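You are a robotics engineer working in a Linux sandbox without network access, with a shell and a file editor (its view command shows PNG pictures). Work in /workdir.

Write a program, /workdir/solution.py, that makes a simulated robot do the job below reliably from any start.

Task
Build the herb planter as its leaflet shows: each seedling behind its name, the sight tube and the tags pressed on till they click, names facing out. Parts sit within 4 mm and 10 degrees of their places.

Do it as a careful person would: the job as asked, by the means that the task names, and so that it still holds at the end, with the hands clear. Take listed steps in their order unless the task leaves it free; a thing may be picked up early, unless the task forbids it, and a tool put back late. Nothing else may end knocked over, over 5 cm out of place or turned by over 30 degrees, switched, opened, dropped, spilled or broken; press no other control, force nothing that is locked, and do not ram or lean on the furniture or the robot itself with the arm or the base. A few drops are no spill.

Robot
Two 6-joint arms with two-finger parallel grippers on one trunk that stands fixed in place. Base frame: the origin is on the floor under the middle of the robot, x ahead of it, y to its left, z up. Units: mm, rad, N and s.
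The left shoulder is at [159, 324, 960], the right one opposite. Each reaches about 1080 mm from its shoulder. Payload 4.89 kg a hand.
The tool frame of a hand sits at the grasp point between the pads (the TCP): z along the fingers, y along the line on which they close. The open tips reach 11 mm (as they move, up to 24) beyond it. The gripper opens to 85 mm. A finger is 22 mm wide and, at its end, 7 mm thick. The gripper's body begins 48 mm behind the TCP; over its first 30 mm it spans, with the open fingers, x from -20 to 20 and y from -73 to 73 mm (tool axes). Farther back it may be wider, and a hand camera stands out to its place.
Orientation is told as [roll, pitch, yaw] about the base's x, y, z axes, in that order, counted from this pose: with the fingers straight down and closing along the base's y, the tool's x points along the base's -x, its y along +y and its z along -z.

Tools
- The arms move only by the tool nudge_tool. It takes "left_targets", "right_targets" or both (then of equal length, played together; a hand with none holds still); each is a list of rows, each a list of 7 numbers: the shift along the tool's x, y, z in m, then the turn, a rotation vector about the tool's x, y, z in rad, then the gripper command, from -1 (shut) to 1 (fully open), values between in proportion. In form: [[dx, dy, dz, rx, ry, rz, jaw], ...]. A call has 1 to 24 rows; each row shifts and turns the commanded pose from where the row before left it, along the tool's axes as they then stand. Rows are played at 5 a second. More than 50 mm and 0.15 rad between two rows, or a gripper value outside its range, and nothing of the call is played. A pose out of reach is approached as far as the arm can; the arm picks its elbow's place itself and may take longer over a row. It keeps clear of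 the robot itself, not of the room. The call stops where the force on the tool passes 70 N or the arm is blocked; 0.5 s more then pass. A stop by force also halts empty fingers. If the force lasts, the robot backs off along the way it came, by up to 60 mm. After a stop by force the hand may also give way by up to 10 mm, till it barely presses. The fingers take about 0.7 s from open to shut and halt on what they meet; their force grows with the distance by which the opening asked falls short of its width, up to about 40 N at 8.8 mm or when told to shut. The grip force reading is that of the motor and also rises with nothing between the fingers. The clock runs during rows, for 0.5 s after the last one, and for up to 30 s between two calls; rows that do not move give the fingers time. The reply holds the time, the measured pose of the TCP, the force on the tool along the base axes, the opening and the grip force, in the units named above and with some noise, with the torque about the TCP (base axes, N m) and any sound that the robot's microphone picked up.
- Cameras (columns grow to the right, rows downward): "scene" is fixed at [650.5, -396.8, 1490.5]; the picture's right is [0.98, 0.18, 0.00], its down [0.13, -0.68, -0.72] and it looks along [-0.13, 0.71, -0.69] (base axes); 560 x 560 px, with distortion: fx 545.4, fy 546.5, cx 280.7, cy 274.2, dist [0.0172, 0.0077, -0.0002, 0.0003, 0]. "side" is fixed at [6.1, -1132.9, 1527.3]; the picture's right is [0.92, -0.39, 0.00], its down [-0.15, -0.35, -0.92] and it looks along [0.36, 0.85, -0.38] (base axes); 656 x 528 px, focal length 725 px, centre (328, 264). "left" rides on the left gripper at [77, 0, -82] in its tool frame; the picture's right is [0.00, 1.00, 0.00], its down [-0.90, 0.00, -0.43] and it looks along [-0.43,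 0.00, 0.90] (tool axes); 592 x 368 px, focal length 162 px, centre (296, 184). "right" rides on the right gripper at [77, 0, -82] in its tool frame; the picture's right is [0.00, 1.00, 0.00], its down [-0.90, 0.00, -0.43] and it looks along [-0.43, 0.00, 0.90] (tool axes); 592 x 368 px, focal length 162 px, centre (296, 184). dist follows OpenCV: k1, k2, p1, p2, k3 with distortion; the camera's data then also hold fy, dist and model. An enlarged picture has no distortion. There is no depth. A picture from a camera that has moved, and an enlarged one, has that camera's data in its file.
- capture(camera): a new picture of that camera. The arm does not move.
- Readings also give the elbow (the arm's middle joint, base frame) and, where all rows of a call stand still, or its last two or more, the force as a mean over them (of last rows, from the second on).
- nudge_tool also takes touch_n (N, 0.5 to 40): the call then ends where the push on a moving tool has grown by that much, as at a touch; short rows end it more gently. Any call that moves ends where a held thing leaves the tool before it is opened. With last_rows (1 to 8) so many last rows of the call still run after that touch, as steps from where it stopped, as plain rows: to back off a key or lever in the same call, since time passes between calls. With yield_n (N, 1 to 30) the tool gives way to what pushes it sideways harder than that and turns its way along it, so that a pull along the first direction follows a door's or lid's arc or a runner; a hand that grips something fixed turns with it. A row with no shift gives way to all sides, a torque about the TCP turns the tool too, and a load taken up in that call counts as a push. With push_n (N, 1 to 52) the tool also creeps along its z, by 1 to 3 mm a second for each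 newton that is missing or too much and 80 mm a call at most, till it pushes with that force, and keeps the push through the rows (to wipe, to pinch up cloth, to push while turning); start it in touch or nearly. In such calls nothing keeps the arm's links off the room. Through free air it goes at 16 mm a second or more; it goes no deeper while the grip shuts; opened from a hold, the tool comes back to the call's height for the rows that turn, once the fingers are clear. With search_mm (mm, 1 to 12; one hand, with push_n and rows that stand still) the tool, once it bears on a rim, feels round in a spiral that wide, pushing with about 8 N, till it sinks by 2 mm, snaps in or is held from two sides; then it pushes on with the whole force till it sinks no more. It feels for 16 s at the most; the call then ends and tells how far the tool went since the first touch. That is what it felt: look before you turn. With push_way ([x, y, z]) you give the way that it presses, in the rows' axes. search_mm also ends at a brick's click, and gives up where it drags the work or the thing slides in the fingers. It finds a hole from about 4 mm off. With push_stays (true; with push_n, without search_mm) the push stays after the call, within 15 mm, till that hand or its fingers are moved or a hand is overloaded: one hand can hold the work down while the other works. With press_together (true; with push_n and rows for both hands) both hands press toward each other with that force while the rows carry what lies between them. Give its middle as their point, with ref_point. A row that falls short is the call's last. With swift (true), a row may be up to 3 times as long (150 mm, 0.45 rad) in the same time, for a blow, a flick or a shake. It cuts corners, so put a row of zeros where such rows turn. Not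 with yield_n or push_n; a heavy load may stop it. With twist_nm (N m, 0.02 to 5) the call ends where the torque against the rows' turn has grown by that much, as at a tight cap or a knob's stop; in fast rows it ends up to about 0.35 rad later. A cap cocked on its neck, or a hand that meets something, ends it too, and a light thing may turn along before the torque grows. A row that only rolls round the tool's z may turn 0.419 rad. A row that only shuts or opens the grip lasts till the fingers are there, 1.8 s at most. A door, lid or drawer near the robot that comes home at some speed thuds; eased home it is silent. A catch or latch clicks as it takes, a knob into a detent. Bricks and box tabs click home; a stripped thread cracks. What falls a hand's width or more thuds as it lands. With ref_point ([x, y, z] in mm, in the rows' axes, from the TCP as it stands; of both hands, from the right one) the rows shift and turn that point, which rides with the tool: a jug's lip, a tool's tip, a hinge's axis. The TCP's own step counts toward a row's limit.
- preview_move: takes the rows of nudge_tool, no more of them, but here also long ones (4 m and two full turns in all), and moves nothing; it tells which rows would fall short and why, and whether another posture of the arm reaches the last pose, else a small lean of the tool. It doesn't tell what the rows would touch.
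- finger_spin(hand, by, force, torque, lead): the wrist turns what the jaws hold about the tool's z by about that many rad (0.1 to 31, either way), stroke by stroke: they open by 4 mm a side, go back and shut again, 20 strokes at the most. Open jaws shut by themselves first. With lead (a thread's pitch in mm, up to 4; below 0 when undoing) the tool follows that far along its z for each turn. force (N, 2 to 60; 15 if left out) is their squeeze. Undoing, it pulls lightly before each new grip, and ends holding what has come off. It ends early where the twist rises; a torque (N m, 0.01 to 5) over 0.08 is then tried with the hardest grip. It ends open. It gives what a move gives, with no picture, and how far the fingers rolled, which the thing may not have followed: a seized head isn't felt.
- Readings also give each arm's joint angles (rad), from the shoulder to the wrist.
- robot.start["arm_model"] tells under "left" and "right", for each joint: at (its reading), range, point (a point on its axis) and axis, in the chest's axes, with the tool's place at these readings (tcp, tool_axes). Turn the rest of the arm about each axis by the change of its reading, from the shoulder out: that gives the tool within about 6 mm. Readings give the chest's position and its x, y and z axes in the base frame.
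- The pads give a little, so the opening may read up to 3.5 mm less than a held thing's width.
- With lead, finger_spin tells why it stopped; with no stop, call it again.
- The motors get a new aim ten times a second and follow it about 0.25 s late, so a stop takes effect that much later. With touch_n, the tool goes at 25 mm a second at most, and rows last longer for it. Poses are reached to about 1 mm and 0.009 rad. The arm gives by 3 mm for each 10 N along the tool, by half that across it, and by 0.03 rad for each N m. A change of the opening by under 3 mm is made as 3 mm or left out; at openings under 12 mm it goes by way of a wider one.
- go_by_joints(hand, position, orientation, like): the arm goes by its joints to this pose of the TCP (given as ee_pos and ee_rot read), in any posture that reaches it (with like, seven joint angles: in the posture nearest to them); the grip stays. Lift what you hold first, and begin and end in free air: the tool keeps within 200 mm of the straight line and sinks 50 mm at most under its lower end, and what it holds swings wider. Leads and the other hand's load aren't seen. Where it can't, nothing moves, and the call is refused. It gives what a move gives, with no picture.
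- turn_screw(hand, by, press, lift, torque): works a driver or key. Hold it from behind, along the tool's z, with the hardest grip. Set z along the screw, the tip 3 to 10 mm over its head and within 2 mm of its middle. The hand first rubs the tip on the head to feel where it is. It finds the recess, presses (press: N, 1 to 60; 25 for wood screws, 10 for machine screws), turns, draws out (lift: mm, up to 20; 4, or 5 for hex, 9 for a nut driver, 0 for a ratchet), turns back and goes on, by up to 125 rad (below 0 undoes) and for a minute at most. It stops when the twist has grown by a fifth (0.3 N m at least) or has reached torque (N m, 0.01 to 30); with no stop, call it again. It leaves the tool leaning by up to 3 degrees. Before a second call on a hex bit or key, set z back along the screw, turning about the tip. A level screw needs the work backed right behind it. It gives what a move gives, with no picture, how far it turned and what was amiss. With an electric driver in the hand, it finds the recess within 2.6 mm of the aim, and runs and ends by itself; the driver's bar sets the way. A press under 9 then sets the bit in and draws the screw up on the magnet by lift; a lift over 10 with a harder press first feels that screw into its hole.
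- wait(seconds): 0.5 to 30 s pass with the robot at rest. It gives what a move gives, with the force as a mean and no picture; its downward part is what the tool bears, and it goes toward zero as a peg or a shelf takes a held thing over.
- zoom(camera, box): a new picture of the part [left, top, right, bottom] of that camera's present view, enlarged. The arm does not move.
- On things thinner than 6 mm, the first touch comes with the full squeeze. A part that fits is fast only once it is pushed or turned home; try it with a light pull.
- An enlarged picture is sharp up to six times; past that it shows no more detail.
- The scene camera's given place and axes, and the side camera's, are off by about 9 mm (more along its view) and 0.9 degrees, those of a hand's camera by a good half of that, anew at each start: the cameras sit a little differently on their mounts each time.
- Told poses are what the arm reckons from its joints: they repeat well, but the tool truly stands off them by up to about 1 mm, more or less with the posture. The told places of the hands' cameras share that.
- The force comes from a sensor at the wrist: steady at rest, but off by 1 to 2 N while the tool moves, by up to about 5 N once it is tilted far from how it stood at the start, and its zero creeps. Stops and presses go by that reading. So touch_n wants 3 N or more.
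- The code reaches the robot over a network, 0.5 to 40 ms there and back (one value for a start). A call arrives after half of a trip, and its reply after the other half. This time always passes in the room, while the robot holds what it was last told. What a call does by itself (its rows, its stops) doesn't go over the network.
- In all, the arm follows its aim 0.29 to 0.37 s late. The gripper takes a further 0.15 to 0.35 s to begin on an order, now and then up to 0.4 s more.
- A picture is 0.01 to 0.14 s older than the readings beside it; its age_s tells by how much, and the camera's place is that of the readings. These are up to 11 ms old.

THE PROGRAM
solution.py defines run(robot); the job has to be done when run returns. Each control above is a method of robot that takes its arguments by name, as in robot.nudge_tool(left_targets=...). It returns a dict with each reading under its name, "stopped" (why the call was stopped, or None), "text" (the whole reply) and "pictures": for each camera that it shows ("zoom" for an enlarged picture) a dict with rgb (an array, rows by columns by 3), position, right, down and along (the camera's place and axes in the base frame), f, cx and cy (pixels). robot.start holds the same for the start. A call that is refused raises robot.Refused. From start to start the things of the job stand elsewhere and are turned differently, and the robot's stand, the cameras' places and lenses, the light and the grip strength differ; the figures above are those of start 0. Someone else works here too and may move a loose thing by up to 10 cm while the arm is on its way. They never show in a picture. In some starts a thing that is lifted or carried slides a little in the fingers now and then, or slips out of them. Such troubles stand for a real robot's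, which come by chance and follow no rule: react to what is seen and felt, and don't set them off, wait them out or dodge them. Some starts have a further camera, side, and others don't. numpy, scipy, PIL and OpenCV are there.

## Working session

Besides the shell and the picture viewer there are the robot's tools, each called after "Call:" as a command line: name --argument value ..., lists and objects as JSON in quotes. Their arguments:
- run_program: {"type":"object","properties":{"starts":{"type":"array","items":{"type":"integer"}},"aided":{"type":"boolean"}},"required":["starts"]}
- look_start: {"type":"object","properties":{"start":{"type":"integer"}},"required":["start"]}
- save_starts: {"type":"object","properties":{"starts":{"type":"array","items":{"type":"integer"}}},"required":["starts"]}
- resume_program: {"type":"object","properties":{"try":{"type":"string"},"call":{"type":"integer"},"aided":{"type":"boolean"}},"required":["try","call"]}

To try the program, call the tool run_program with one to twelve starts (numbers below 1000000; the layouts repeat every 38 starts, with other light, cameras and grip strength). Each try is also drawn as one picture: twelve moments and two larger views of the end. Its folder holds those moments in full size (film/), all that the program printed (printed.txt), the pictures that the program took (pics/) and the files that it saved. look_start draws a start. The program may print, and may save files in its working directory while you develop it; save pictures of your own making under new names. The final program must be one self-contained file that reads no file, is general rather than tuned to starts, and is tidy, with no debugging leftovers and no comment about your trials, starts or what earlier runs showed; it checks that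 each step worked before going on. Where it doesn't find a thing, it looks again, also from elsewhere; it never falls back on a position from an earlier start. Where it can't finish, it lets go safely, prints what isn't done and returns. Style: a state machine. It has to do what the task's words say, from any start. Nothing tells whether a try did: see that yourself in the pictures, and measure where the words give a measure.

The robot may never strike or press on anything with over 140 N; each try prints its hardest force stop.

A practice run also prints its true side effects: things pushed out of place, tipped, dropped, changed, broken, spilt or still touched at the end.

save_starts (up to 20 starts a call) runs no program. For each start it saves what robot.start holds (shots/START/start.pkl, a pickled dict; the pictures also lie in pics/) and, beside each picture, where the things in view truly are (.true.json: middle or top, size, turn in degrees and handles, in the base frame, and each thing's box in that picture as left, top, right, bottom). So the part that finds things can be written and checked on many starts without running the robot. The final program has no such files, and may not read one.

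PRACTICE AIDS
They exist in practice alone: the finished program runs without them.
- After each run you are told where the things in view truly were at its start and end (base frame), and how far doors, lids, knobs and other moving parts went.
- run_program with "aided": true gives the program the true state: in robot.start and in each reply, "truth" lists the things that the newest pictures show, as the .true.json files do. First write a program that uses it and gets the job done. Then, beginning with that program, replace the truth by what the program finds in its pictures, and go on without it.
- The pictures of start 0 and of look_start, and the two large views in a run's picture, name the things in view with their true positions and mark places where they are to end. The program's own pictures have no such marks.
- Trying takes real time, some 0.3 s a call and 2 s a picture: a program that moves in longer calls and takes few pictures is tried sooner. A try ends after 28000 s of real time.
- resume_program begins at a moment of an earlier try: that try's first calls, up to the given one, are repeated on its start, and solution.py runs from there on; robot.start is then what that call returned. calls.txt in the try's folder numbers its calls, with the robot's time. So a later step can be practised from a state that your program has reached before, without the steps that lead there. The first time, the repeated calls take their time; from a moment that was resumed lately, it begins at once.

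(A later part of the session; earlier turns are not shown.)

Call:
run_program --starts '[126,127,128,129,130,131,132,133,134,135,136,137]'

```text
start 126: the program ran to its end; ended at 1147 s after 860 calls; force stops 0; side effects: none; picture: runs/036_start126/film.png
truly, at the start (base frame, mm): planter trough middle [640.0, 335.0, 772.0], turned -99.0 degrees; planter deck middle [519.0, 345.0, 751.0], turned -90.0 degrees; felt wick middle [450.0, 300.0, 753.0], turned 59.0 degrees; herb pot middle [737.0, 634.0, 765.0], turned -112.0 degrees; basil seedling middle [569.0, 92.0, 791.0], turned -31.0 degrees; felt wick middle [389.0, 591.0, 753.0], turned 172.0 degrees; herb pot middle [695.0, 530.0, 765.0], turned -92.0 degrees; coriander seedling middle [687.0, 143.0, 791.0], turned -111.0 degrees; felt wick middle [589.0, 521.0, 753.0], turned 90.0 degrees; herb pot middle [436.0, 445.0, 765.0], turned -121.0 degrees; chive seedling middle [724.0, 76.0, 791.0], turned -2.0 degrees; water float middle [520.0, 568.0, 783.0], turned -40.0 degrees; purple name tag middle [451.0, 98.0, 748.0], turned 90.0 degrees; green name tag middle [443.0, 163.0, 757.0], turned -74.0 degrees; yellow name tag middle [390.0, 322.0, 757.0], turned -106.0 degrees; sight tube middle [610.0, 631.0, 753.0], turned 96.0 degrees
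truly, at the end (base frame, mm): planter trough middle [640.0, 335.0, 772.0], turned -99.0 degrees; planter deck middle [656.0, 333.0, 809.0], turned -99.0 degrees; felt wick middle [650.0, 295.0, 760.0], turned 58.0 degrees; herb pot middle [650.0, 296.0, 798.0], turned 149.0 degrees; basil seedling middle [669.0, 425.0, 828.0], turned 51.0 degrees; felt wick middle [661.0, 360.0, 760.0], turned 103.0 degrees; herb pot middle [670.0, 426.0, 798.0], turned -86.0 degrees; coriander seedling middle [659.0, 360.0, 828.0], turned -45.0 degrees; felt wick middle [671.0, 425.0, 760.0], turned 92.0 degrees; herb pot middle [659.0, 360.0, 798.0], turned -131.0 degrees; chive seedling middle [649.0, 296.0, 828.0], turned 18.0 degrees; water float middle [640.0, 231.0, 790.0], turned -80.0 degrees; purple name tag middle [617.0, 434.0, 767.0], turned -99.0 degrees; green name tag middle [606.0, 369.0, 767.0], turned -100.0 degrees; yellow name tag middle [596.0, 304.0, 767.0], turned -100.0 degrees; sight tube middle [639.0, 233.0, 835.0], turned 155.0 degrees
177 s: the wick is in place
235 s: the wick is in place
286 s: the wick is in place
335 s: the float is in place
388 s: the deck is in place
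510 s: the tube is in place
557 s: the pot is in place
600 s: the pot is in place
645 s: the pot is in place
692 s: the basil is in place
736 s: the coriander is in place
781 s: the chive is in place
890 s: the purple tag is in place
946 s: the green tag is in place
998 s: setback in aim: the planter isn't seen where it was
1135 s: the yellow tag is in place
1135 s: the planter is built

start 127: the program ran to its end; ended at 1135 s after 820 calls; force stops 0; side effects: none; picture: runs/036_start127/film.png
truly, at the start (base frame, mm): planter trough middle [634.0, 344.0, 772.0], turned -97.0 degrees; planter deck middle [519.0, 345.0, 751.0], turned -90.0 degrees; felt wick middle [497.0, 510.0, 753.0], turned -99.0 degrees; herb pot middle [606.0, 626.0, 765.0], turned 44.0 degrees; basil seedling middle [569.0, 165.0, 791.0], turned -101.0 degrees; felt wick middle [438.0, 334.0, 753.0], turned -42.0 degrees; herb pot middle [665.0, 537.0, 765.0], turned -85.0 degrees; coriander seedling middle [671.0, 135.0, 791.0], turned -84.0 degrees; felt wick middle [405.0, 99.0, 753.0], turned -141.0 degrees; herb pot middle [759.0, 575.0, 765.0], turned 79.0 degrees; chive seedling middle [618.0, 48.0, 791.0], turned -114.0 degrees; water float middle [486.0, 577.0, 783.0], turned 44.0 degrees; purple name tag middle [548.0, 82.0, 748.0], turned 67.0 degrees; green name tag middle [473.0, 80.0, 757.0], turned -82.0 degrees; yellow name tag middle [418.0, 222.0, 748.0], turned 40.0 degrees; sight tube middle [445.0, 457.0, 753.0], turned -165.0 degrees
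truly, at the end (base frame, mm): planter trough middle [634.0, 344.0, 772.0], turned -97.0 degrees; planter deck middle [651.0, 343.0, 809.0], turned -97.0 degrees; felt wick middle [646.0, 304.0, 760.0], turned -166.0 degrees; herb pot middle [646.0, 305.0, 798.0], turned -52.0 degrees; basil seedling middle [664.0, 437.0, 828.0], turned -19.0 degrees; felt wick middle [663.0, 435.0, 760.0], turned -19.0 degrees; herb pot middle [664.0, 436.0, 798.0], turned -79.0 degrees; coriander seedling middle [656.0, 370.0, 828.0], turned -32.0 degrees; felt wick middle [655.0, 370.0, 760.0], turned -132.0 degrees; herb pot middle [655.0, 370.0, 798.0], turned 12.0 degrees; chive seedling middle [646.0, 305.0, 828.0], turned -77.0 degrees; water float middle [638.0, 242.0, 790.0], turned 6.0 degrees; purple name tag middle [608.0, 442.0, 767.0], turned -97.0 degrees; green name tag middle [600.0, 377.0, 767.0], turned -98.0 degrees; yellow name tag middle [591.0, 311.0, 767.0], turned -97.0 degrees; sight tube middle [637.0, 242.0, 835.0], turned 159.0 degrees
185 s: the wick is in place
241 s: the wick is in place
296 s: the wick is in place
348 s: the float is in place
399 s: the deck is in place
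524 s: the tube is in place
572 s: the pot is in place
621 s: the pot is in place
666 s: the pot is in place
715 s: the basil is in place
763 s: the coriander is in place
810 s: the chive is in place
960 s: the purple tag is in place
1019 s: the green tag is in place
1127 s: the yellow tag is in place
1127 s: the planter is built

start 128: the program ran to its end; ended at 1006 s after 706 calls; force stops 0; side effects: none; picture: runs/036_start128/film.png
truly, at the start (base frame, mm): planter trough middle [670.0, 250.0, 772.0], turned -90.0 degrees; planter deck middle [569.0, 245.0, 751.0], turned -90.0 degrees; felt wick middle [494.0, 420.0, 753.0], turned 114.0 degrees; herb pot middle [864.0, 515.0, 765.0], turned -61.0 degrees; basil seedling middle [582.0, -49.0, 791.0], turned 47.0 degrees; felt wick middle [644.0, 533.0, 753.0], turned 156.0 degrees; herb pot middle [638.0, 467.0, 765.0], turned 64.0 degrees; coriander seedling middle [620.0, 43.0, 791.0], turned -58.0 degrees; felt wick middle [505.0, 285.0, 753.0], turned 104.0 degrees; herb pot middle [723.0, 520.0, 765.0], turned -85.0 degrees; chive seedling middle [718.0, 74.0, 791.0], turned -93.0 degrees; water float middle [440.0, 410.0, 783.0], turned -113.0 degrees; purple name tag middle [475.0, 159.0, 757.0], turned -58.0 degrees; green name tag middle [509.0, 51.0, 757.0], turned -88.0 degrees; yellow name tag middle [447.0, 318.0, 748.0], turned 137.0 degrees; sight tube middle [537.0, 495.0, 753.0], turned -44.0 degrees
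truly, at the end (base frame, mm): planter trough middle [667.0, 250.0, 772.0], turned -89.0 degrees; planter deck middle [684.0, 251.0, 809.0], turned -89.0 degrees; felt wick middle [683.0, 278.0, 760.0], turned 113.0 degrees; herb pot middle [685.0, 213.0, 798.0], turned 67.0 degrees; basil seedling middle [684.0, 346.0, 828.0], turned 75.0 degrees; felt wick middle [684.0, 211.0, 760.0], turned -120.0 degrees; herb pot middle [684.0, 345.0, 798.0], turned 11.0 degrees; coriander seedling middle [662.0, 70.0, 758.0], turned -44.0 degrees; felt wick middle [683.0, 344.0, 760.0], turned 113.0 degrees; herb pot middle [684.0, 279.0, 798.0], turned -38.0 degrees; chive seedling middle [719.0, 74.0, 791.0], turned -94.0 degrees; water float middle [685.0, 148.0, 790.0], turned -142.0 degrees; purple name tag middle [475.0, 159.0, 757.0], turned -58.0 degrees; green name tag middle [509.0, 51.0, 757.0], turned -88.0 degrees; yellow name tag middle [447.0, 318.0, 748.0], turned 137.0 degrees; sight tube middle [685.0, 149.0, 835.0], turned 177.0 degrees
180 s: the wick is in place
236 s: the wick is in place
333 s: the wick is in place
383 s: the float is in place
440 s: the deck is in place
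522 s: the tube is in place
570 s: the pot is in place
616 s: the pot is in place
723 s: the pot is in place
755 s: setback in aim: the planter isn't seen where it was
969 s: the basil is in place
991 s: setback in carry: no clear way
991 s: setback in put_back: no clear way
991 s: setback in put_back: no clear way
991 s: setback in put_back: no clear way
991 s: setback in put_back: no clear way
991 s: setback in put_back: no clear way
991 s: setback in put_back: no clear way
991 s: setback in put_back: no clear way
991 s: setback in put_back: no clear way
991 s: setback in put_back: no clear way
991 s: not done: coriander, chive, purple tag, green tag, yellow tag

start 129: the program ran to its end; ended at 1212 s after 892 calls; force stops 0; side effects: none; picture: runs/036_start129/film.png
truly, at the start (base frame, mm): planter trough middle [579.0, 394.0, 772.0], turned -93.0 degrees; planter deck middle [462.0, 400.0, 751.0], turned -94.0 degrees; felt wick middle [342.0, 470.0, 753.0], turned -163.0 degrees; herb pot middle [544.0, 609.0, 765.0], turned -154.0 degrees; basil seedling middle [487.0, 199.0, 791.0], turned -85.0 degrees; felt wick middle [337.0, 524.0, 753.0], turned 159.0 degrees; herb pot middle [387.0, 588.0, 765.0], turned 95.0 degrees; coriander seedling middle [595.0, 192.0, 791.0], turned -45.0 degrees; felt wick middle [384.0, 459.0, 753.0], turned -7.0 degrees; herb pot middle [726.0, 672.0, 765.0], turned -108.0 degrees; chive seedling middle [575.0, 106.0, 791.0], turned -128.0 degrees; water float middle [376.0, 696.0, 783.0], turned 1.0 degrees; purple name tag middle [346.0, 273.0, 757.0], turned -104.0 degrees; green name tag middle [410.0, 182.0, 748.0], turned 44.0 degrees; yellow name tag middle [355.0, 357.0, 748.0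], turned -156.0 degrees; sight tube middle [522.0, 687.0, 753.0], turned -2.0 degrees
truly, at the end (base frame, mm): planter trough middle [579.0, 395.0, 772.0], turned -93.0 degrees; planter deck middle [595.0, 393.0, 809.0], turned -94.0 degrees; felt wick middle [593.0, 356.0, 760.0], turned 179.0 degrees; herb pot middle [596.0, 421.0, 798.0], turned -172.0 degrees; basil seedling middle [601.0, 486.0, 828.0], turned 1.0 degrees; felt wick middle [597.0, 422.0, 760.0], turned 97.0 degrees; herb pot middle [600.0, 486.0, 798.0], turned 82.0 degrees; coriander seedling middle [596.0, 421.0, 828.0], turned -3.0 degrees; felt wick middle [601.0, 487.0, 760.0], turned 4.0 degrees; herb pot middle [592.0, 355.0, 798.0], turned 158.0 degrees; chive seedling middle [592.0, 355.0, 828.0], turned -102.0 degrees; water float middle [589.0, 292.0, 790.0], turned -48.0 degrees; purple name tag middle [546.0, 491.0, 767.0], turned -93.0 degrees; green name tag middle [542.0, 425.0, 767.0], turned -94.0 degrees; yellow name tag middle [538.0, 359.0, 767.0], turned -93.0 degrees; sight tube middle [588.0, 291.0, 835.0], turned 174.0 degrees
179 s: the wick is in place
231 s: the wick is in place
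284 s: the wick is in place
335 s: the float is in place
386 s: the deck is in place
510 s: the tube is in place
554 s: the pot is in place
597 s: the pot is in place
682 s: the pot is in place
726 s: the basil is in place
772 s: the coriander is in place
817 s: the chive is in place
934 s: the purple tag is in place
1039 s: the green tag is in place
1174 s: the yellow tag is in place
1205 s: the planter is built

start 130: the program ran to its end; ended at 1219 s after 889 calls; force stops 0; side effects: none; picture: runs/036_start130/film.png
truly, at the start (base frame, mm): planter trough middle [627.0, 335.0, 772.0], turned -94.0 degrees; planter deck middle [519.0, 295.0, 751.0], turned -90.0 degrees; felt wick middle [446.0, 285.0, 753.0], turned 58.0 degrees; herb pot middle [415.0, 594.0, 765.0], turned -159.0 degrees; basil seedling middle [586.0, 115.0, 791.0], turned -67.0 degrees; felt wick middle [404.0, 522.0, 753.0], turned -33.0 degrees; herb pot middle [622.0, 583.0, 765.0], turned -90.0 degrees; coriander seedling middle [671.0, 133.0, 791.0], turned -119.0 degrees; felt wick middle [739.0, 577.0, 753.0], turned -25.0 degrees; herb pot middle [434.0, 435.0, 765.0], turned 159.0 degrees; chive seedling middle [697.0, -16.0, 791.0], turned -97.0 degrees; water float middle [629.0, 517.0, 783.0], turned 90.0 degrees; purple name tag middle [431.0, 149.0, 748.0], turned -161.0 degrees; green name tag middle [466.0, 56.0, 748.0], turned 88.0 degrees; yellow name tag middle [437.0, 219.0, 748.0], turned 145.0 degrees; sight tube middle [520.0, 551.0, 753.0], turned -46.0 degrees
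truly, at the end (base frame, mm): planter trough middle [627.0, 335.0, 772.0], turned -94.0 degrees; planter deck middle [644.0, 334.0, 809.0], turned -94.0 degrees; felt wick middle [650.0, 427.0, 760.0], turned 94.0 degrees; herb pot middle [647.0, 362.0, 798.0], turned 167.0 degrees; basil seedling middle [651.0, 428.0, 828.0], turned 5.0 degrees; felt wick middle [646.0, 362.0, 760.0], turned -81.0 degrees; herb pot middle [641.0, 296.0, 798.0], turned 177.0 degrees; coriander seedling middle [648.0, 363.0, 828.0], turned -63.0 degrees; felt wick middle [641.0, 296.0, 760.0], turned 98.0 degrees; herb pot middle [650.0, 428.0, 798.0], turned 156.0 degrees; chive seedling middle [642.0, 296.0, 828.0], turned -86.0 degrees; water float middle [636.0, 232.0, 790.0], turned 57.0 degrees; purple name tag middle [595.0, 432.0, 767.0], turned -94.0 degrees; green name tag middle [591.0, 366.0, 767.0], turned -94.0 degrees; yellow name tag middle [586.0, 300.0, 767.0], turned -94.0 degrees; sight tube middle [637.0, 232.0, 835.0], turned -152.0 degrees
181 s: the wick is in place
238 s: the wick is in place
338 s: the wick is in place
388 s: the float is in place
405 s: setback in grasp: the deck isn't between the fingers
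520 s: the deck is in place
609 s: the tube is in place
654 s: the pot is in place
707 s: the pot is in place
752 s: the pot is in place
800 s: the basil is in place
846 s: the coriander is in place
893 s: the chive is in place
991 s: the purple tag is in place
1103 s: the green tag is in place
1211 s: the yellow tag is in place
1211 s: the planter is built

start 131: the program ran to its end; ended at 1046 s after 757 calls; force stops 0; side effects: none; picture: runs/036_start131/film.png
truly, at the start (base frame, mm): planter trough middle [642.0, 357.0, 772.0], turned -82.0 degrees; planter deck middle [522.0, 304.0, 751.0], turned -92.0 degrees; felt wick middle [529.0, 483.0, 753.0], turned -162.0 degrees; herb pot middle [811.0, 580.0, 765.0], turned -147.0 degrees; basil seedling middle [506.0, 10.0, 791.0], turned 73.0 degrees; felt wick middle [404.0, 98.0, 753.0], turned 43.0 degrees; herb pot middle [581.0, 587.0, 765.0], turned -50.0 degrees; coriander seedling middle [664.0, 95.0, 791.0], turned -109.0 degrees; felt wick middle [513.0, 103.0, 753.0], turned -22.0 degrees; herb pot middle [405.0, 546.0, 765.0], turned 60.0 degrees; chive seedling middle [655.0, 6.0, 791.0], turned -80.0 degrees; water float middle [390.0, 331.0, 783.0], turned -89.0 degrees; purple name tag middle [441.0, 186.0, 748.0], turned 174.0 degrees; green name tag middle [450.0, 84.0, 757.0], turned -81.0 degrees; yellow name tag middle [431.0, 265.0, 748.0], turned 40.0 degrees; sight tube middle [442.0, 416.0, 753.0], turned -133.0 degrees
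truly, at the end (base frame, mm): planter trough middle [641.0, 358.0, 772.0], turned -82.0 degrees; planter deck middle [658.0, 359.0, 809.0], turned -82.0 degrees; felt wick middle [654.0, 387.0, 760.0], turned 166.0 degrees; herb pot middle [664.0, 321.0, 798.0], turned 116.0 degrees; basil seedling middle [647.0, 452.0, 828.0], turned 141.0 degrees; felt wick middle [645.0, 453.0, 760.0], turned 108.0 degrees; herb pot middle [655.0, 387.0, 798.0], turned -72.0 degrees; coriander seedling middle [655.0, 387.0, 828.0], turned -11.0 degrees; felt wick middle [663.0, 322.0, 760.0], turned 17.0 degrees; herb pot middle [646.0, 452.0, 798.0], turned 22.0 degrees; chive seedling middle [664.0, 321.0, 828.0], turned -162.0 degrees; water float middle [671.0, 259.0, 790.0], turned -97.0 degrees; purple name tag middle [591.0, 446.0, 767.0], turned -82.0 degrees; green name tag middle [599.0, 380.0, 767.0], turned -82.0 degrees; yellow name tag middle [608.0, 315.0, 767.0], turned -82.0 degrees; sight tube middle [672.0, 258.0, 835.0], turned -36.0 degrees
182 s: the wick is in place
236 s: the wick is in place
290 s: the wick is in place
341 s: the float is in place
397 s: the deck is in place
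488 s: the tube is in place
537 s: the pot is in place
582 s: the pot is in place
629 s: the pot is in place
675 s: the basil is in place
724 s: the coriander is in place
773 s: the chive is in place
876 s: the purple tag is in place
935 s: the green tag is in place
1038 s: the yellow tag is in place
1038 s: the planter is built

start 132: the program ran to its end; ended at 1266 s after 926 calls; force stops 0; side effects: none; picture: runs/036_start132/film.png
truly, at the start (base frame, mm): planter trough middle [765.0, 358.0, 772.0], turned -92.0 degrees; planter deck middle [635.0, 326.0, 751.0], turned -93.0 degrees; felt wick middle [583.0, 613.0, 753.0], turned 172.0 degrees; herb pot middle [804.0, 621.0, 765.0], turned -13.0 degrees; basil seedling middle [716.0, 56.0, 791.0], turned -93.0 degrees; felt wick middle [484.0, 633.0, 753.0], turned -92.0 degrees; herb pot middle [794.0, 546.0, 765.0], turned -94.0 degrees; coriander seedling middle [765.0, 145.0, 791.0], turned -94.0 degrees; felt wick middle [672.0, 657.0, 753.0], turned -16.0 degrees; herb pot middle [709.0, 595.0, 765.0], turned 176.0 degrees; chive seedling middle [640.0, 62.0, 791.0], turned -83.0 degrees; water float middle [553.0, 400.0, 783.0], turned 2.0 degrees; purple name tag middle [551.0, 215.0, 748.0], turned 12.0 degrees; green name tag middle [552.0, 120.0, 748.0], turned 82.0 degrees; yellow name tag middle [524.0, 287.0, 748.0], turned 114.0 degrees; sight tube middle [513.0, 456.0, 753.0], turned 98.0 degrees
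truly, at the end (base frame, mm): planter trough middle [765.0, 359.0, 772.0], turned -92.0 degrees; planter deck middle [781.0, 359.0, 809.0], turned -92.0 degrees; felt wick middle [782.0, 386.0, 760.0], turned 111.0 degrees; herb pot middle [781.0, 322.0, 798.0], turned -128.0 degrees; basil seedling middle [786.0, 453.0, 828.0], turned -50.0 degrees; felt wick middle [785.0, 452.0, 760.0], turned -145.0 degrees; herb pot middle [785.0, 453.0, 798.0], turned -140.0 degrees; coriander seedling middle [782.0, 387.0, 828.0], turned -5.0 degrees; felt wick middle [780.0, 320.0, 760.0], turned 45.0 degrees; herb pot middle [782.0, 387.0, 798.0], turned 130.0 degrees; chive seedling middle [781.0, 322.0, 828.0], turned -46.0 degrees; water float middle [779.0, 257.0, 790.0], turned -14.0 degrees; purple name tag middle [730.0, 454.0, 767.0], turned -92.0 degrees; green name tag middle [728.0, 388.0, 767.0], turned -92.0 degrees; yellow name tag middle [725.0, 322.0, 767.0], turned -92.0 degrees; sight tube middle [778.0, 257.0, 835.0], turned 54.0 degrees
186 s: the wick is in place
240 s: the wick is in place
332 s: the wick is in place
381 s: the float is in place
436 s: the deck is in place
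446 s: setback in approach: the tube isn't where it was
644 s: the tube is in place
691 s: the pot is in place
737 s: the pot is in place
784 s: the pot is in place
830 s: the basil is in place
877 s: the coriander is in place
958 s: the chive is in place
1056 s: the purple tag is in place
1160 s: the green tag is in place
1258 s: the yellow tag is in place
1258 s: the planter is built

start 133: the program ran to its end; ended at 1022 s after 765 calls; force stops 0; side effects: none; picture: runs/036_start133/film.png
truly, at the start (base frame, mm): planter trough middle [733.0, 322.0, 772.0], turned -88.0 degrees; planter deck middle [619.0, 345.0, 751.0], turned -90.0 degrees; felt wick middle [561.0, 565.0, 753.0], turned -136.0 degrees; herb pot middle [921.0, 626.0, 765.0], turned -65.0 degrees; basil seedling middle [599.0, 58.0, 791.0], turned -96.0 degrees; felt wick middle [503.0, 544.0, 753.0], turned -29.0 degrees; herb pot middle [774.0, 530.0, 765.0], turned -121.0 degrees; coriander seedling middle [695.0, 138.0, 791.0], turned -77.0 degrees; felt wick middle [686.0, 497.0, 753.0], turned 148.0 degrees; herb pot middle [666.0, 611.0, 765.0], turned -96.0 degrees; chive seedling middle [764.0, 94.0, 791.0], turned -55.0 degrees; water float middle [620.0, 526.0, 783.0], turned 154.0 degrees; purple name tag middle [525.0, 164.0, 757.0], turned -71.0 degrees; green name tag middle [666.0, 43.0, 748.0], turned 23.0 degrees; yellow name tag middle [520.0, 259.0, 748.0], turned -30.0 degrees; sight tube middle [549.0, 489.0, 763.0], turned -97.0 degrees
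truly, at the end (base frame, mm): planter trough middle [733.0, 322.0, 772.0], turned -88.0 degrees; planter deck middle [749.0, 322.0, 809.0], turned -89.0 degrees; felt wick middle [750.0, 284.0, 760.0], turned -159.0 degrees; herb pot middle [750.0, 284.0, 798.0], turned -153.0 degrees; basil seedling middle [748.0, 415.0, 828.0], turned -35.0 degrees; felt wick middle [747.0, 416.0, 760.0], turned -33.0 degrees; herb pot middle [748.0, 415.0, 798.0], turned -150.0 degrees; coriander seedling middle [749.0, 349.0, 828.0], turned -1.0 degrees; felt wick middle [748.0, 350.0, 760.0], turned 69.0 degrees; herb pot middle [749.0, 350.0, 798.0], turned -110.0 degrees; chive seedling middle [750.0, 283.0, 828.0], turned -159.0 degrees; water float middle [751.0, 220.0, 790.0], turned 126.0 degrees; purple name tag middle [692.0, 415.0, 767.0], turned -89.0 degrees; green name tag middle [693.0, 349.0, 767.0], turned -88.0 degrees; yellow name tag middle [695.0, 283.0, 767.0], turned -89.0 degrees; sight tube middle [752.0, 220.0, 835.0], turned 159.0 degrees
179 s: the wick is in place
233 s: the wick is in place
286 s: the wick is in place
335 s: the float is in place
390 s: the deck is in place
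435 s: the tube is in place
479 s: the pot is in place
524 s: the pot is in place
576 s: the pot is in place
619 s: the basil is in place
666 s: the coriander is in place
712 s: the chive is in place
776 s: the purple tag is in place
918 s: the green tag is in place
1014 s: the yellow tag is in place
1014 s: the planter is built

start 134: the program ran to its end; ended at 1081 s after 823 calls; force stops 0; side effects: none; picture: runs/036_start134/film.png
truly, at the start (base frame, mm): planter trough middle [631.0, 371.0, 772.0], turned -95.0 degrees; planter deck middle [519.0, 345.0, 751.0], turned -90.0 degrees; felt wick middle [380.0, 472.0, 753.0], turned -128.0 degrees; herb pot middle [418.0, 622.0, 765.0], turned -154.0 degrees; basil seedling middle [542.0, 98.0, 791.0], turned 144.0 degrees; felt wick middle [452.0, 349.0, 753.0], turned -11.0 degrees; herb pot middle [559.0, 663.0, 765.0], turned -38.0 degrees; coriander seedling middle [590.0, 176.0, 791.0], turned -116.0 degrees; felt wick middle [390.0, 131.0, 753.0], turned 112.0 degrees; herb pot middle [626.0, 575.0, 765.0], turned -113.0 degrees; chive seedling middle [642.0, 96.0, 791.0], turned 42.0 degrees; water float middle [523.0, 564.0, 783.0], turned 168.0 degrees; purple name tag middle [453.0, 200.0, 757.0], turned -109.0 degrees; green name tag middle [477.0, 113.0, 757.0], turned -97.0 degrees; yellow name tag middle [437.0, 296.0, 748.0], turned 0.0 degrees; sight tube middle [462.0, 522.0, 753.0], turned 150.0 degrees
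truly, at the end (base frame, mm): planter trough middle [630.0, 371.0, 772.0], turned -95.0 degrees; planter deck middle [647.0, 370.0, 809.0], turned -95.0 degrees; felt wick middle [649.0, 397.0, 760.0], turned -176.0 degrees; herb pot middle [655.0, 464.0, 798.0], turned -174.0 degrees; basil seedling middle [655.0, 464.0, 828.0], turned -132.0 degrees; felt wick middle [644.0, 332.0, 760.0], turned -45.0 degrees; herb pot middle [644.0, 331.0, 798.0], turned -148.0 degrees; coriander seedling middle [648.0, 397.0, 828.0], turned -61.0 degrees; felt wick middle [655.0, 463.0, 760.0], turned 60.0 degrees; herb pot middle [649.0, 397.0, 798.0], turned -163.0 degrees; chive seedling middle [643.0, 332.0, 828.0], turned 67.0 degrees; water float middle [638.0, 268.0, 790.0], turned 134.0 degrees; purple name tag middle [600.0, 468.0, 767.0], turned -95.0 degrees; green name tag middle [595.0, 402.0, 767.0], turned -96.0 degrees; yellow name tag middle [589.0, 336.0, 767.0], turned -95.0 degrees; sight tube middle [638.0, 268.0, 835.0], turned 173.0 degrees
214 s: the wick is in place
266 s: the wick is in place
317 s: the wick is in place
364 s: the float is in place
414 s: the deck is in place
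501 s: the tube is in place
546 s: the pot is in place
590 s: the pot is in place
636 s: the pot is in place
682 s: the basil is in place
727 s: the coriander is in place
771 s: the chive is in place
828 s: the purple tag is in place
847 s: setback in grasp: the green tag isn't between the fingers
968 s: the green tag is in place
1073 s: the yellow tag is in place
1073 s: the planter is built

start 135: the program ran to its end; ended at 1032 s after 764 calls; force stops 0; side effects: none; picture: runs/036_start135/film.png
truly, at the start (base frame, mm): planter trough middle [581.0, 395.0, 772.0], turned -90.0 degrees; planter deck middle [448.0, 354.0, 751.0], turned -92.0 degrees; felt wick middle [443.0, 516.0, 753.0], turned -106.0 degrees; herb pot middle [574.0, 664.0, 765.0], turned -85.0 degrees; basil seedling middle [546.0, 84.0, 791.0], turned -82.0 degrees; felt wick middle [333.0, 695.0, 753.0], turned -20.0 degrees; herb pot middle [727.0, 669.0, 765.0], turned -89.0 degrees; coriander seedling middle [596.0, 169.0, 791.0], turned -90.0 degrees; felt wick middle [466.0, 187.0, 753.0], turned -121.0 degrees; herb pot middle [533.0, 584.0, 765.0], turned -54.0 degrees; chive seedling middle [697.0, 123.0, 791.0], turned -76.0 degrees; water float middle [660.0, 339.0, 783.0], turned 13.0 degrees; purple name tag middle [377.0, 238.0, 748.0], turned 76.0 degrees; green name tag middle [382.0, 161.0, 757.0], turned -113.0 degrees; yellow name tag middle [336.0, 366.0, 757.0], turned -114.0 degrees; sight tube middle [416.0, 579.0, 753.0], turned -32.0 degrees
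truly, at the end (base frame, mm): planter trough middle [581.0, 395.0, 772.0], turned -90.0 degrees; planter deck middle [597.0, 396.0, 809.0], turned -90.0 degrees; felt wick middle [597.0, 424.0, 760.0], turned 178.0 degrees; herb pot middle [597.0, 425.0, 798.0], turned -100.0 degrees; basil seedling middle [598.0, 489.0, 828.0], turned 8.0 degrees; felt wick middle [597.0, 357.0, 760.0], turned -74.0 degrees; herb pot middle [598.0, 358.0, 798.0], turned 151.0 degrees; coriander seedling middle [598.0, 425.0, 828.0], turned -31.0 degrees; felt wick middle [597.0, 489.0, 760.0], turned -37.0 degrees; herb pot middle [598.0, 489.0, 798.0], turned -54.0 degrees; chive seedling middle [598.0, 358.0, 828.0], turned -46.0 degrees; water float middle [596.0, 293.0, 790.0], turned 13.0 degrees; purple name tag middle [542.0, 489.0, 767.0], turned -90.0 degrees; green name tag middle [542.0, 423.0, 767.0], turned -90.0 degrees; yellow name tag middle [542.0, 357.0, 767.0], turned -90.0 degrees; sight tube middle [597.0, 294.0, 835.0], turned 59.0 degrees
182 s: the wick is in place
238 s: the wick is in place
293 s: the wick is in place
340 s: the float is in place
390 s: the deck is in place
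479 s: the tube is in place
523 s: the pot is in place
566 s: the pot is in place
614 s: the pot is in place
662 s: the basil is in place
708 s: the coriander is in place
755 s: the chive is in place
860 s: the purple tag is in place
917 s: the green tag is in place
1024 s: the yellow tag is in place
1024 s: the planter is built

start 136: the program ran to its end; ended at 1286 s after 926 calls; force stops 0; side effects: none; picture: runs/036_start136/film.png
truly, at the start (base frame, mm): planter trough middle [688.0, 404.0, 772.0], turned -97.0 degrees; planter deck middle [559.0, 398.0, 751.0], turned -91.0 degrees; felt wick middle [478.0, 576.0, 753.0], turned 126.0 degrees; herb pot middle [802.0, 665.0, 765.0], turned 10.0 degrees; basil seedling middle [632.0, 191.0, 791.0], turned -57.0 degrees; felt wick middle [483.0, 359.0, 753.0], turned -22.0 degrees; herb pot middle [556.0, 572.0, 765.0], turned 93.0 degrees; coriander seedling middle [704.0, 208.0, 791.0], turned -82.0 degrees; felt wick middle [430.0, 528.0, 753.0], turned 133.0 degrees; herb pot middle [678.0, 626.0, 765.0], turned -40.0 degrees; chive seedling middle [715.0, 122.0, 791.0], turned -115.0 degrees; water float middle [723.0, 695.0, 783.0], turned 156.0 degrees; purple name tag middle [476.0, 208.0, 748.0], turned -5.0 degrees; green name tag middle [635.0, 123.0, 757.0], turned -92.0 degrees; yellow name tag middle [450.0, 429.0, 757.0], turned -98.0 degrees; sight tube middle [564.0, 693.0, 763.0], turned -89.0 degrees
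truly, at the end (base frame, mm): planter trough middle [688.0, 402.0, 772.0], turned -96.0 degrees; planter deck middle [705.0, 401.0, 809.0], turned -96.0 degrees; felt wick middle [708.0, 428.0, 760.0], turned 73.0 degrees; herb pot middle [701.0, 363.0, 798.0], turned -100.0 degrees; basil seedling middle [715.0, 493.0, 828.0], turned -3.0 degrees; felt wick middle [714.0, 494.0, 760.0], turned -56.0 degrees; herb pot middle [715.0, 494.0, 798.0], turned 87.0 degrees; coriander seedling middle [709.0, 428.0, 828.0], turned 3.0 degrees; felt wick middle [701.0, 363.0, 760.0], turned 107.0 degrees; herb pot middle [709.0, 428.0, 798.0], turned -76.0 degrees; chive seedling middle [702.0, 363.0, 828.0], turned -90.0 degrees; water float middle [694.0, 299.0, 790.0], turned 89.0 degrees; purple name tag middle [659.0, 499.0, 767.0], turned -96.0 degrees; green name tag middle [653.0, 434.0, 767.0], turned -96.0 degrees; yellow name tag middle [646.0, 368.0, 767.0], turned -95.0 degrees; sight tube middle [695.0, 299.0, 835.0], turned -170.0 degrees
265 s: the wick is in place
318 s: the wick is in place
371 s: the wick is in place
424 s: the float is in place
439 s: setback in grasp: the deck isn't between the fingers
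528 s: setback in grasp: the deck isn't between the fingers
607 s: setback in approach: the deck isn't where it was
737 s: the deck is in place
784 s: the tube is in place
830 s: the pot is in place
876 s: the pot is in place
922 s: the pot is in place
968 s: the basil is in place
1016 s: the coriander is in place
1063 s: the chive is in place
1162 s: the purple tag is in place
1222 s: the green tag is in place
1278 s: the yellow tag is in place
1278 s: the planter is built

start 137: the program ran to its end; ended at 1116 s after 819 calls; force stops 0; side effects: none; picture: runs/036_start137/film.png
truly, at the start (base frame, mm): planter trough middle [731.0, 345.0, 772.0], turned -90.0 degrees; planter deck middle [598.0, 298.0, 751.0], turned -84.0 degrees; felt wick middle [863.0, 624.0, 753.0], turned -145.0 degrees; herb pot middle [584.0, 661.0, 765.0], turned 126.0 degrees; basil seedling middle [701.0, 128.0, 791.0], turned -113.0 degrees; felt wick middle [493.0, 434.0, 753.0], turned -67.0 degrees; herb pot middle [792.0, 580.0, 765.0], turned -4.0 degrees; coriander seedling middle [779.0, 172.0, 791.0], turned -76.0 degrees; felt wick middle [533.0, 528.0, 753.0], turned -3.0 degrees; herb pot middle [698.0, 587.0, 765.0], turned -146.0 degrees; chive seedling middle [696.0, 49.0, 791.0], turned -82.0 degrees; water float middle [781.0, 512.0, 783.0], turned -156.0 degrees; purple name tag middle [512.0, 201.0, 757.0], turned -91.0 degrees; green name tag middle [592.0, 121.0, 748.0], turned 110.0 degrees; yellow name tag middle [502.0, 369.0, 757.0], turned -101.0 degrees; sight tube middle [583.0, 541.0, 753.0], turned 97.0 degrees
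truly, at the end (base frame, mm): planter trough middle [725.0, 344.0, 772.0], turned -88.0 degrees; planter deck middle [742.0, 345.0, 809.0], turned -88.0 degrees; felt wick middle [743.0, 306.0, 760.0], turned 121.0 degrees; herb pot middle [743.0, 307.0, 798.0], turned 24.0 degrees; basil seedling middle [739.0, 440.0, 828.0], turned -20.0 degrees; felt wick middle [738.0, 438.0, 760.0], turned -139.0 degrees; herb pot middle [741.0, 374.0, 798.0], turned -32.0 degrees; coriander seedling middle [740.0, 373.0, 828.0], turned 31.0 degrees; felt wick middle [740.0, 372.0, 760.0], turned -50.0 degrees; herb pot middle [738.0, 439.0, 798.0], turned 155.0 degrees; chive seedling middle [744.0, 307.0, 828.0], turned -169.0 degrees; water float middle [745.0, 242.0, 790.0], turned -169.0 degrees; purple name tag middle [683.0, 436.0, 767.0], turned -88.0 degrees; green name tag middle [685.0, 371.0, 767.0], turned -88.0 degrees; yellow name tag middle [688.0, 305.0, 767.0], turned -88.0 degrees; sight tube middle [745.0, 243.0, 835.0], turned 170.0 degrees
218 s: the wick is in place
273 s: the wick is in place
367 s: the wick is in place
416 s: the float is in place
477 s: the deck is in place
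602 s: the tube is in place
650 s: the pot is in place
696 s: the pot is in place
743 s: the pot is in place
792 s: the basil is in place
841 s: the coriander is in place
888 s: the chive is in place
946 s: the purple tag is in place
1051 s: the green tag is in place
1108 s: the yellow tag is in place
1108 s: the planter is built
```

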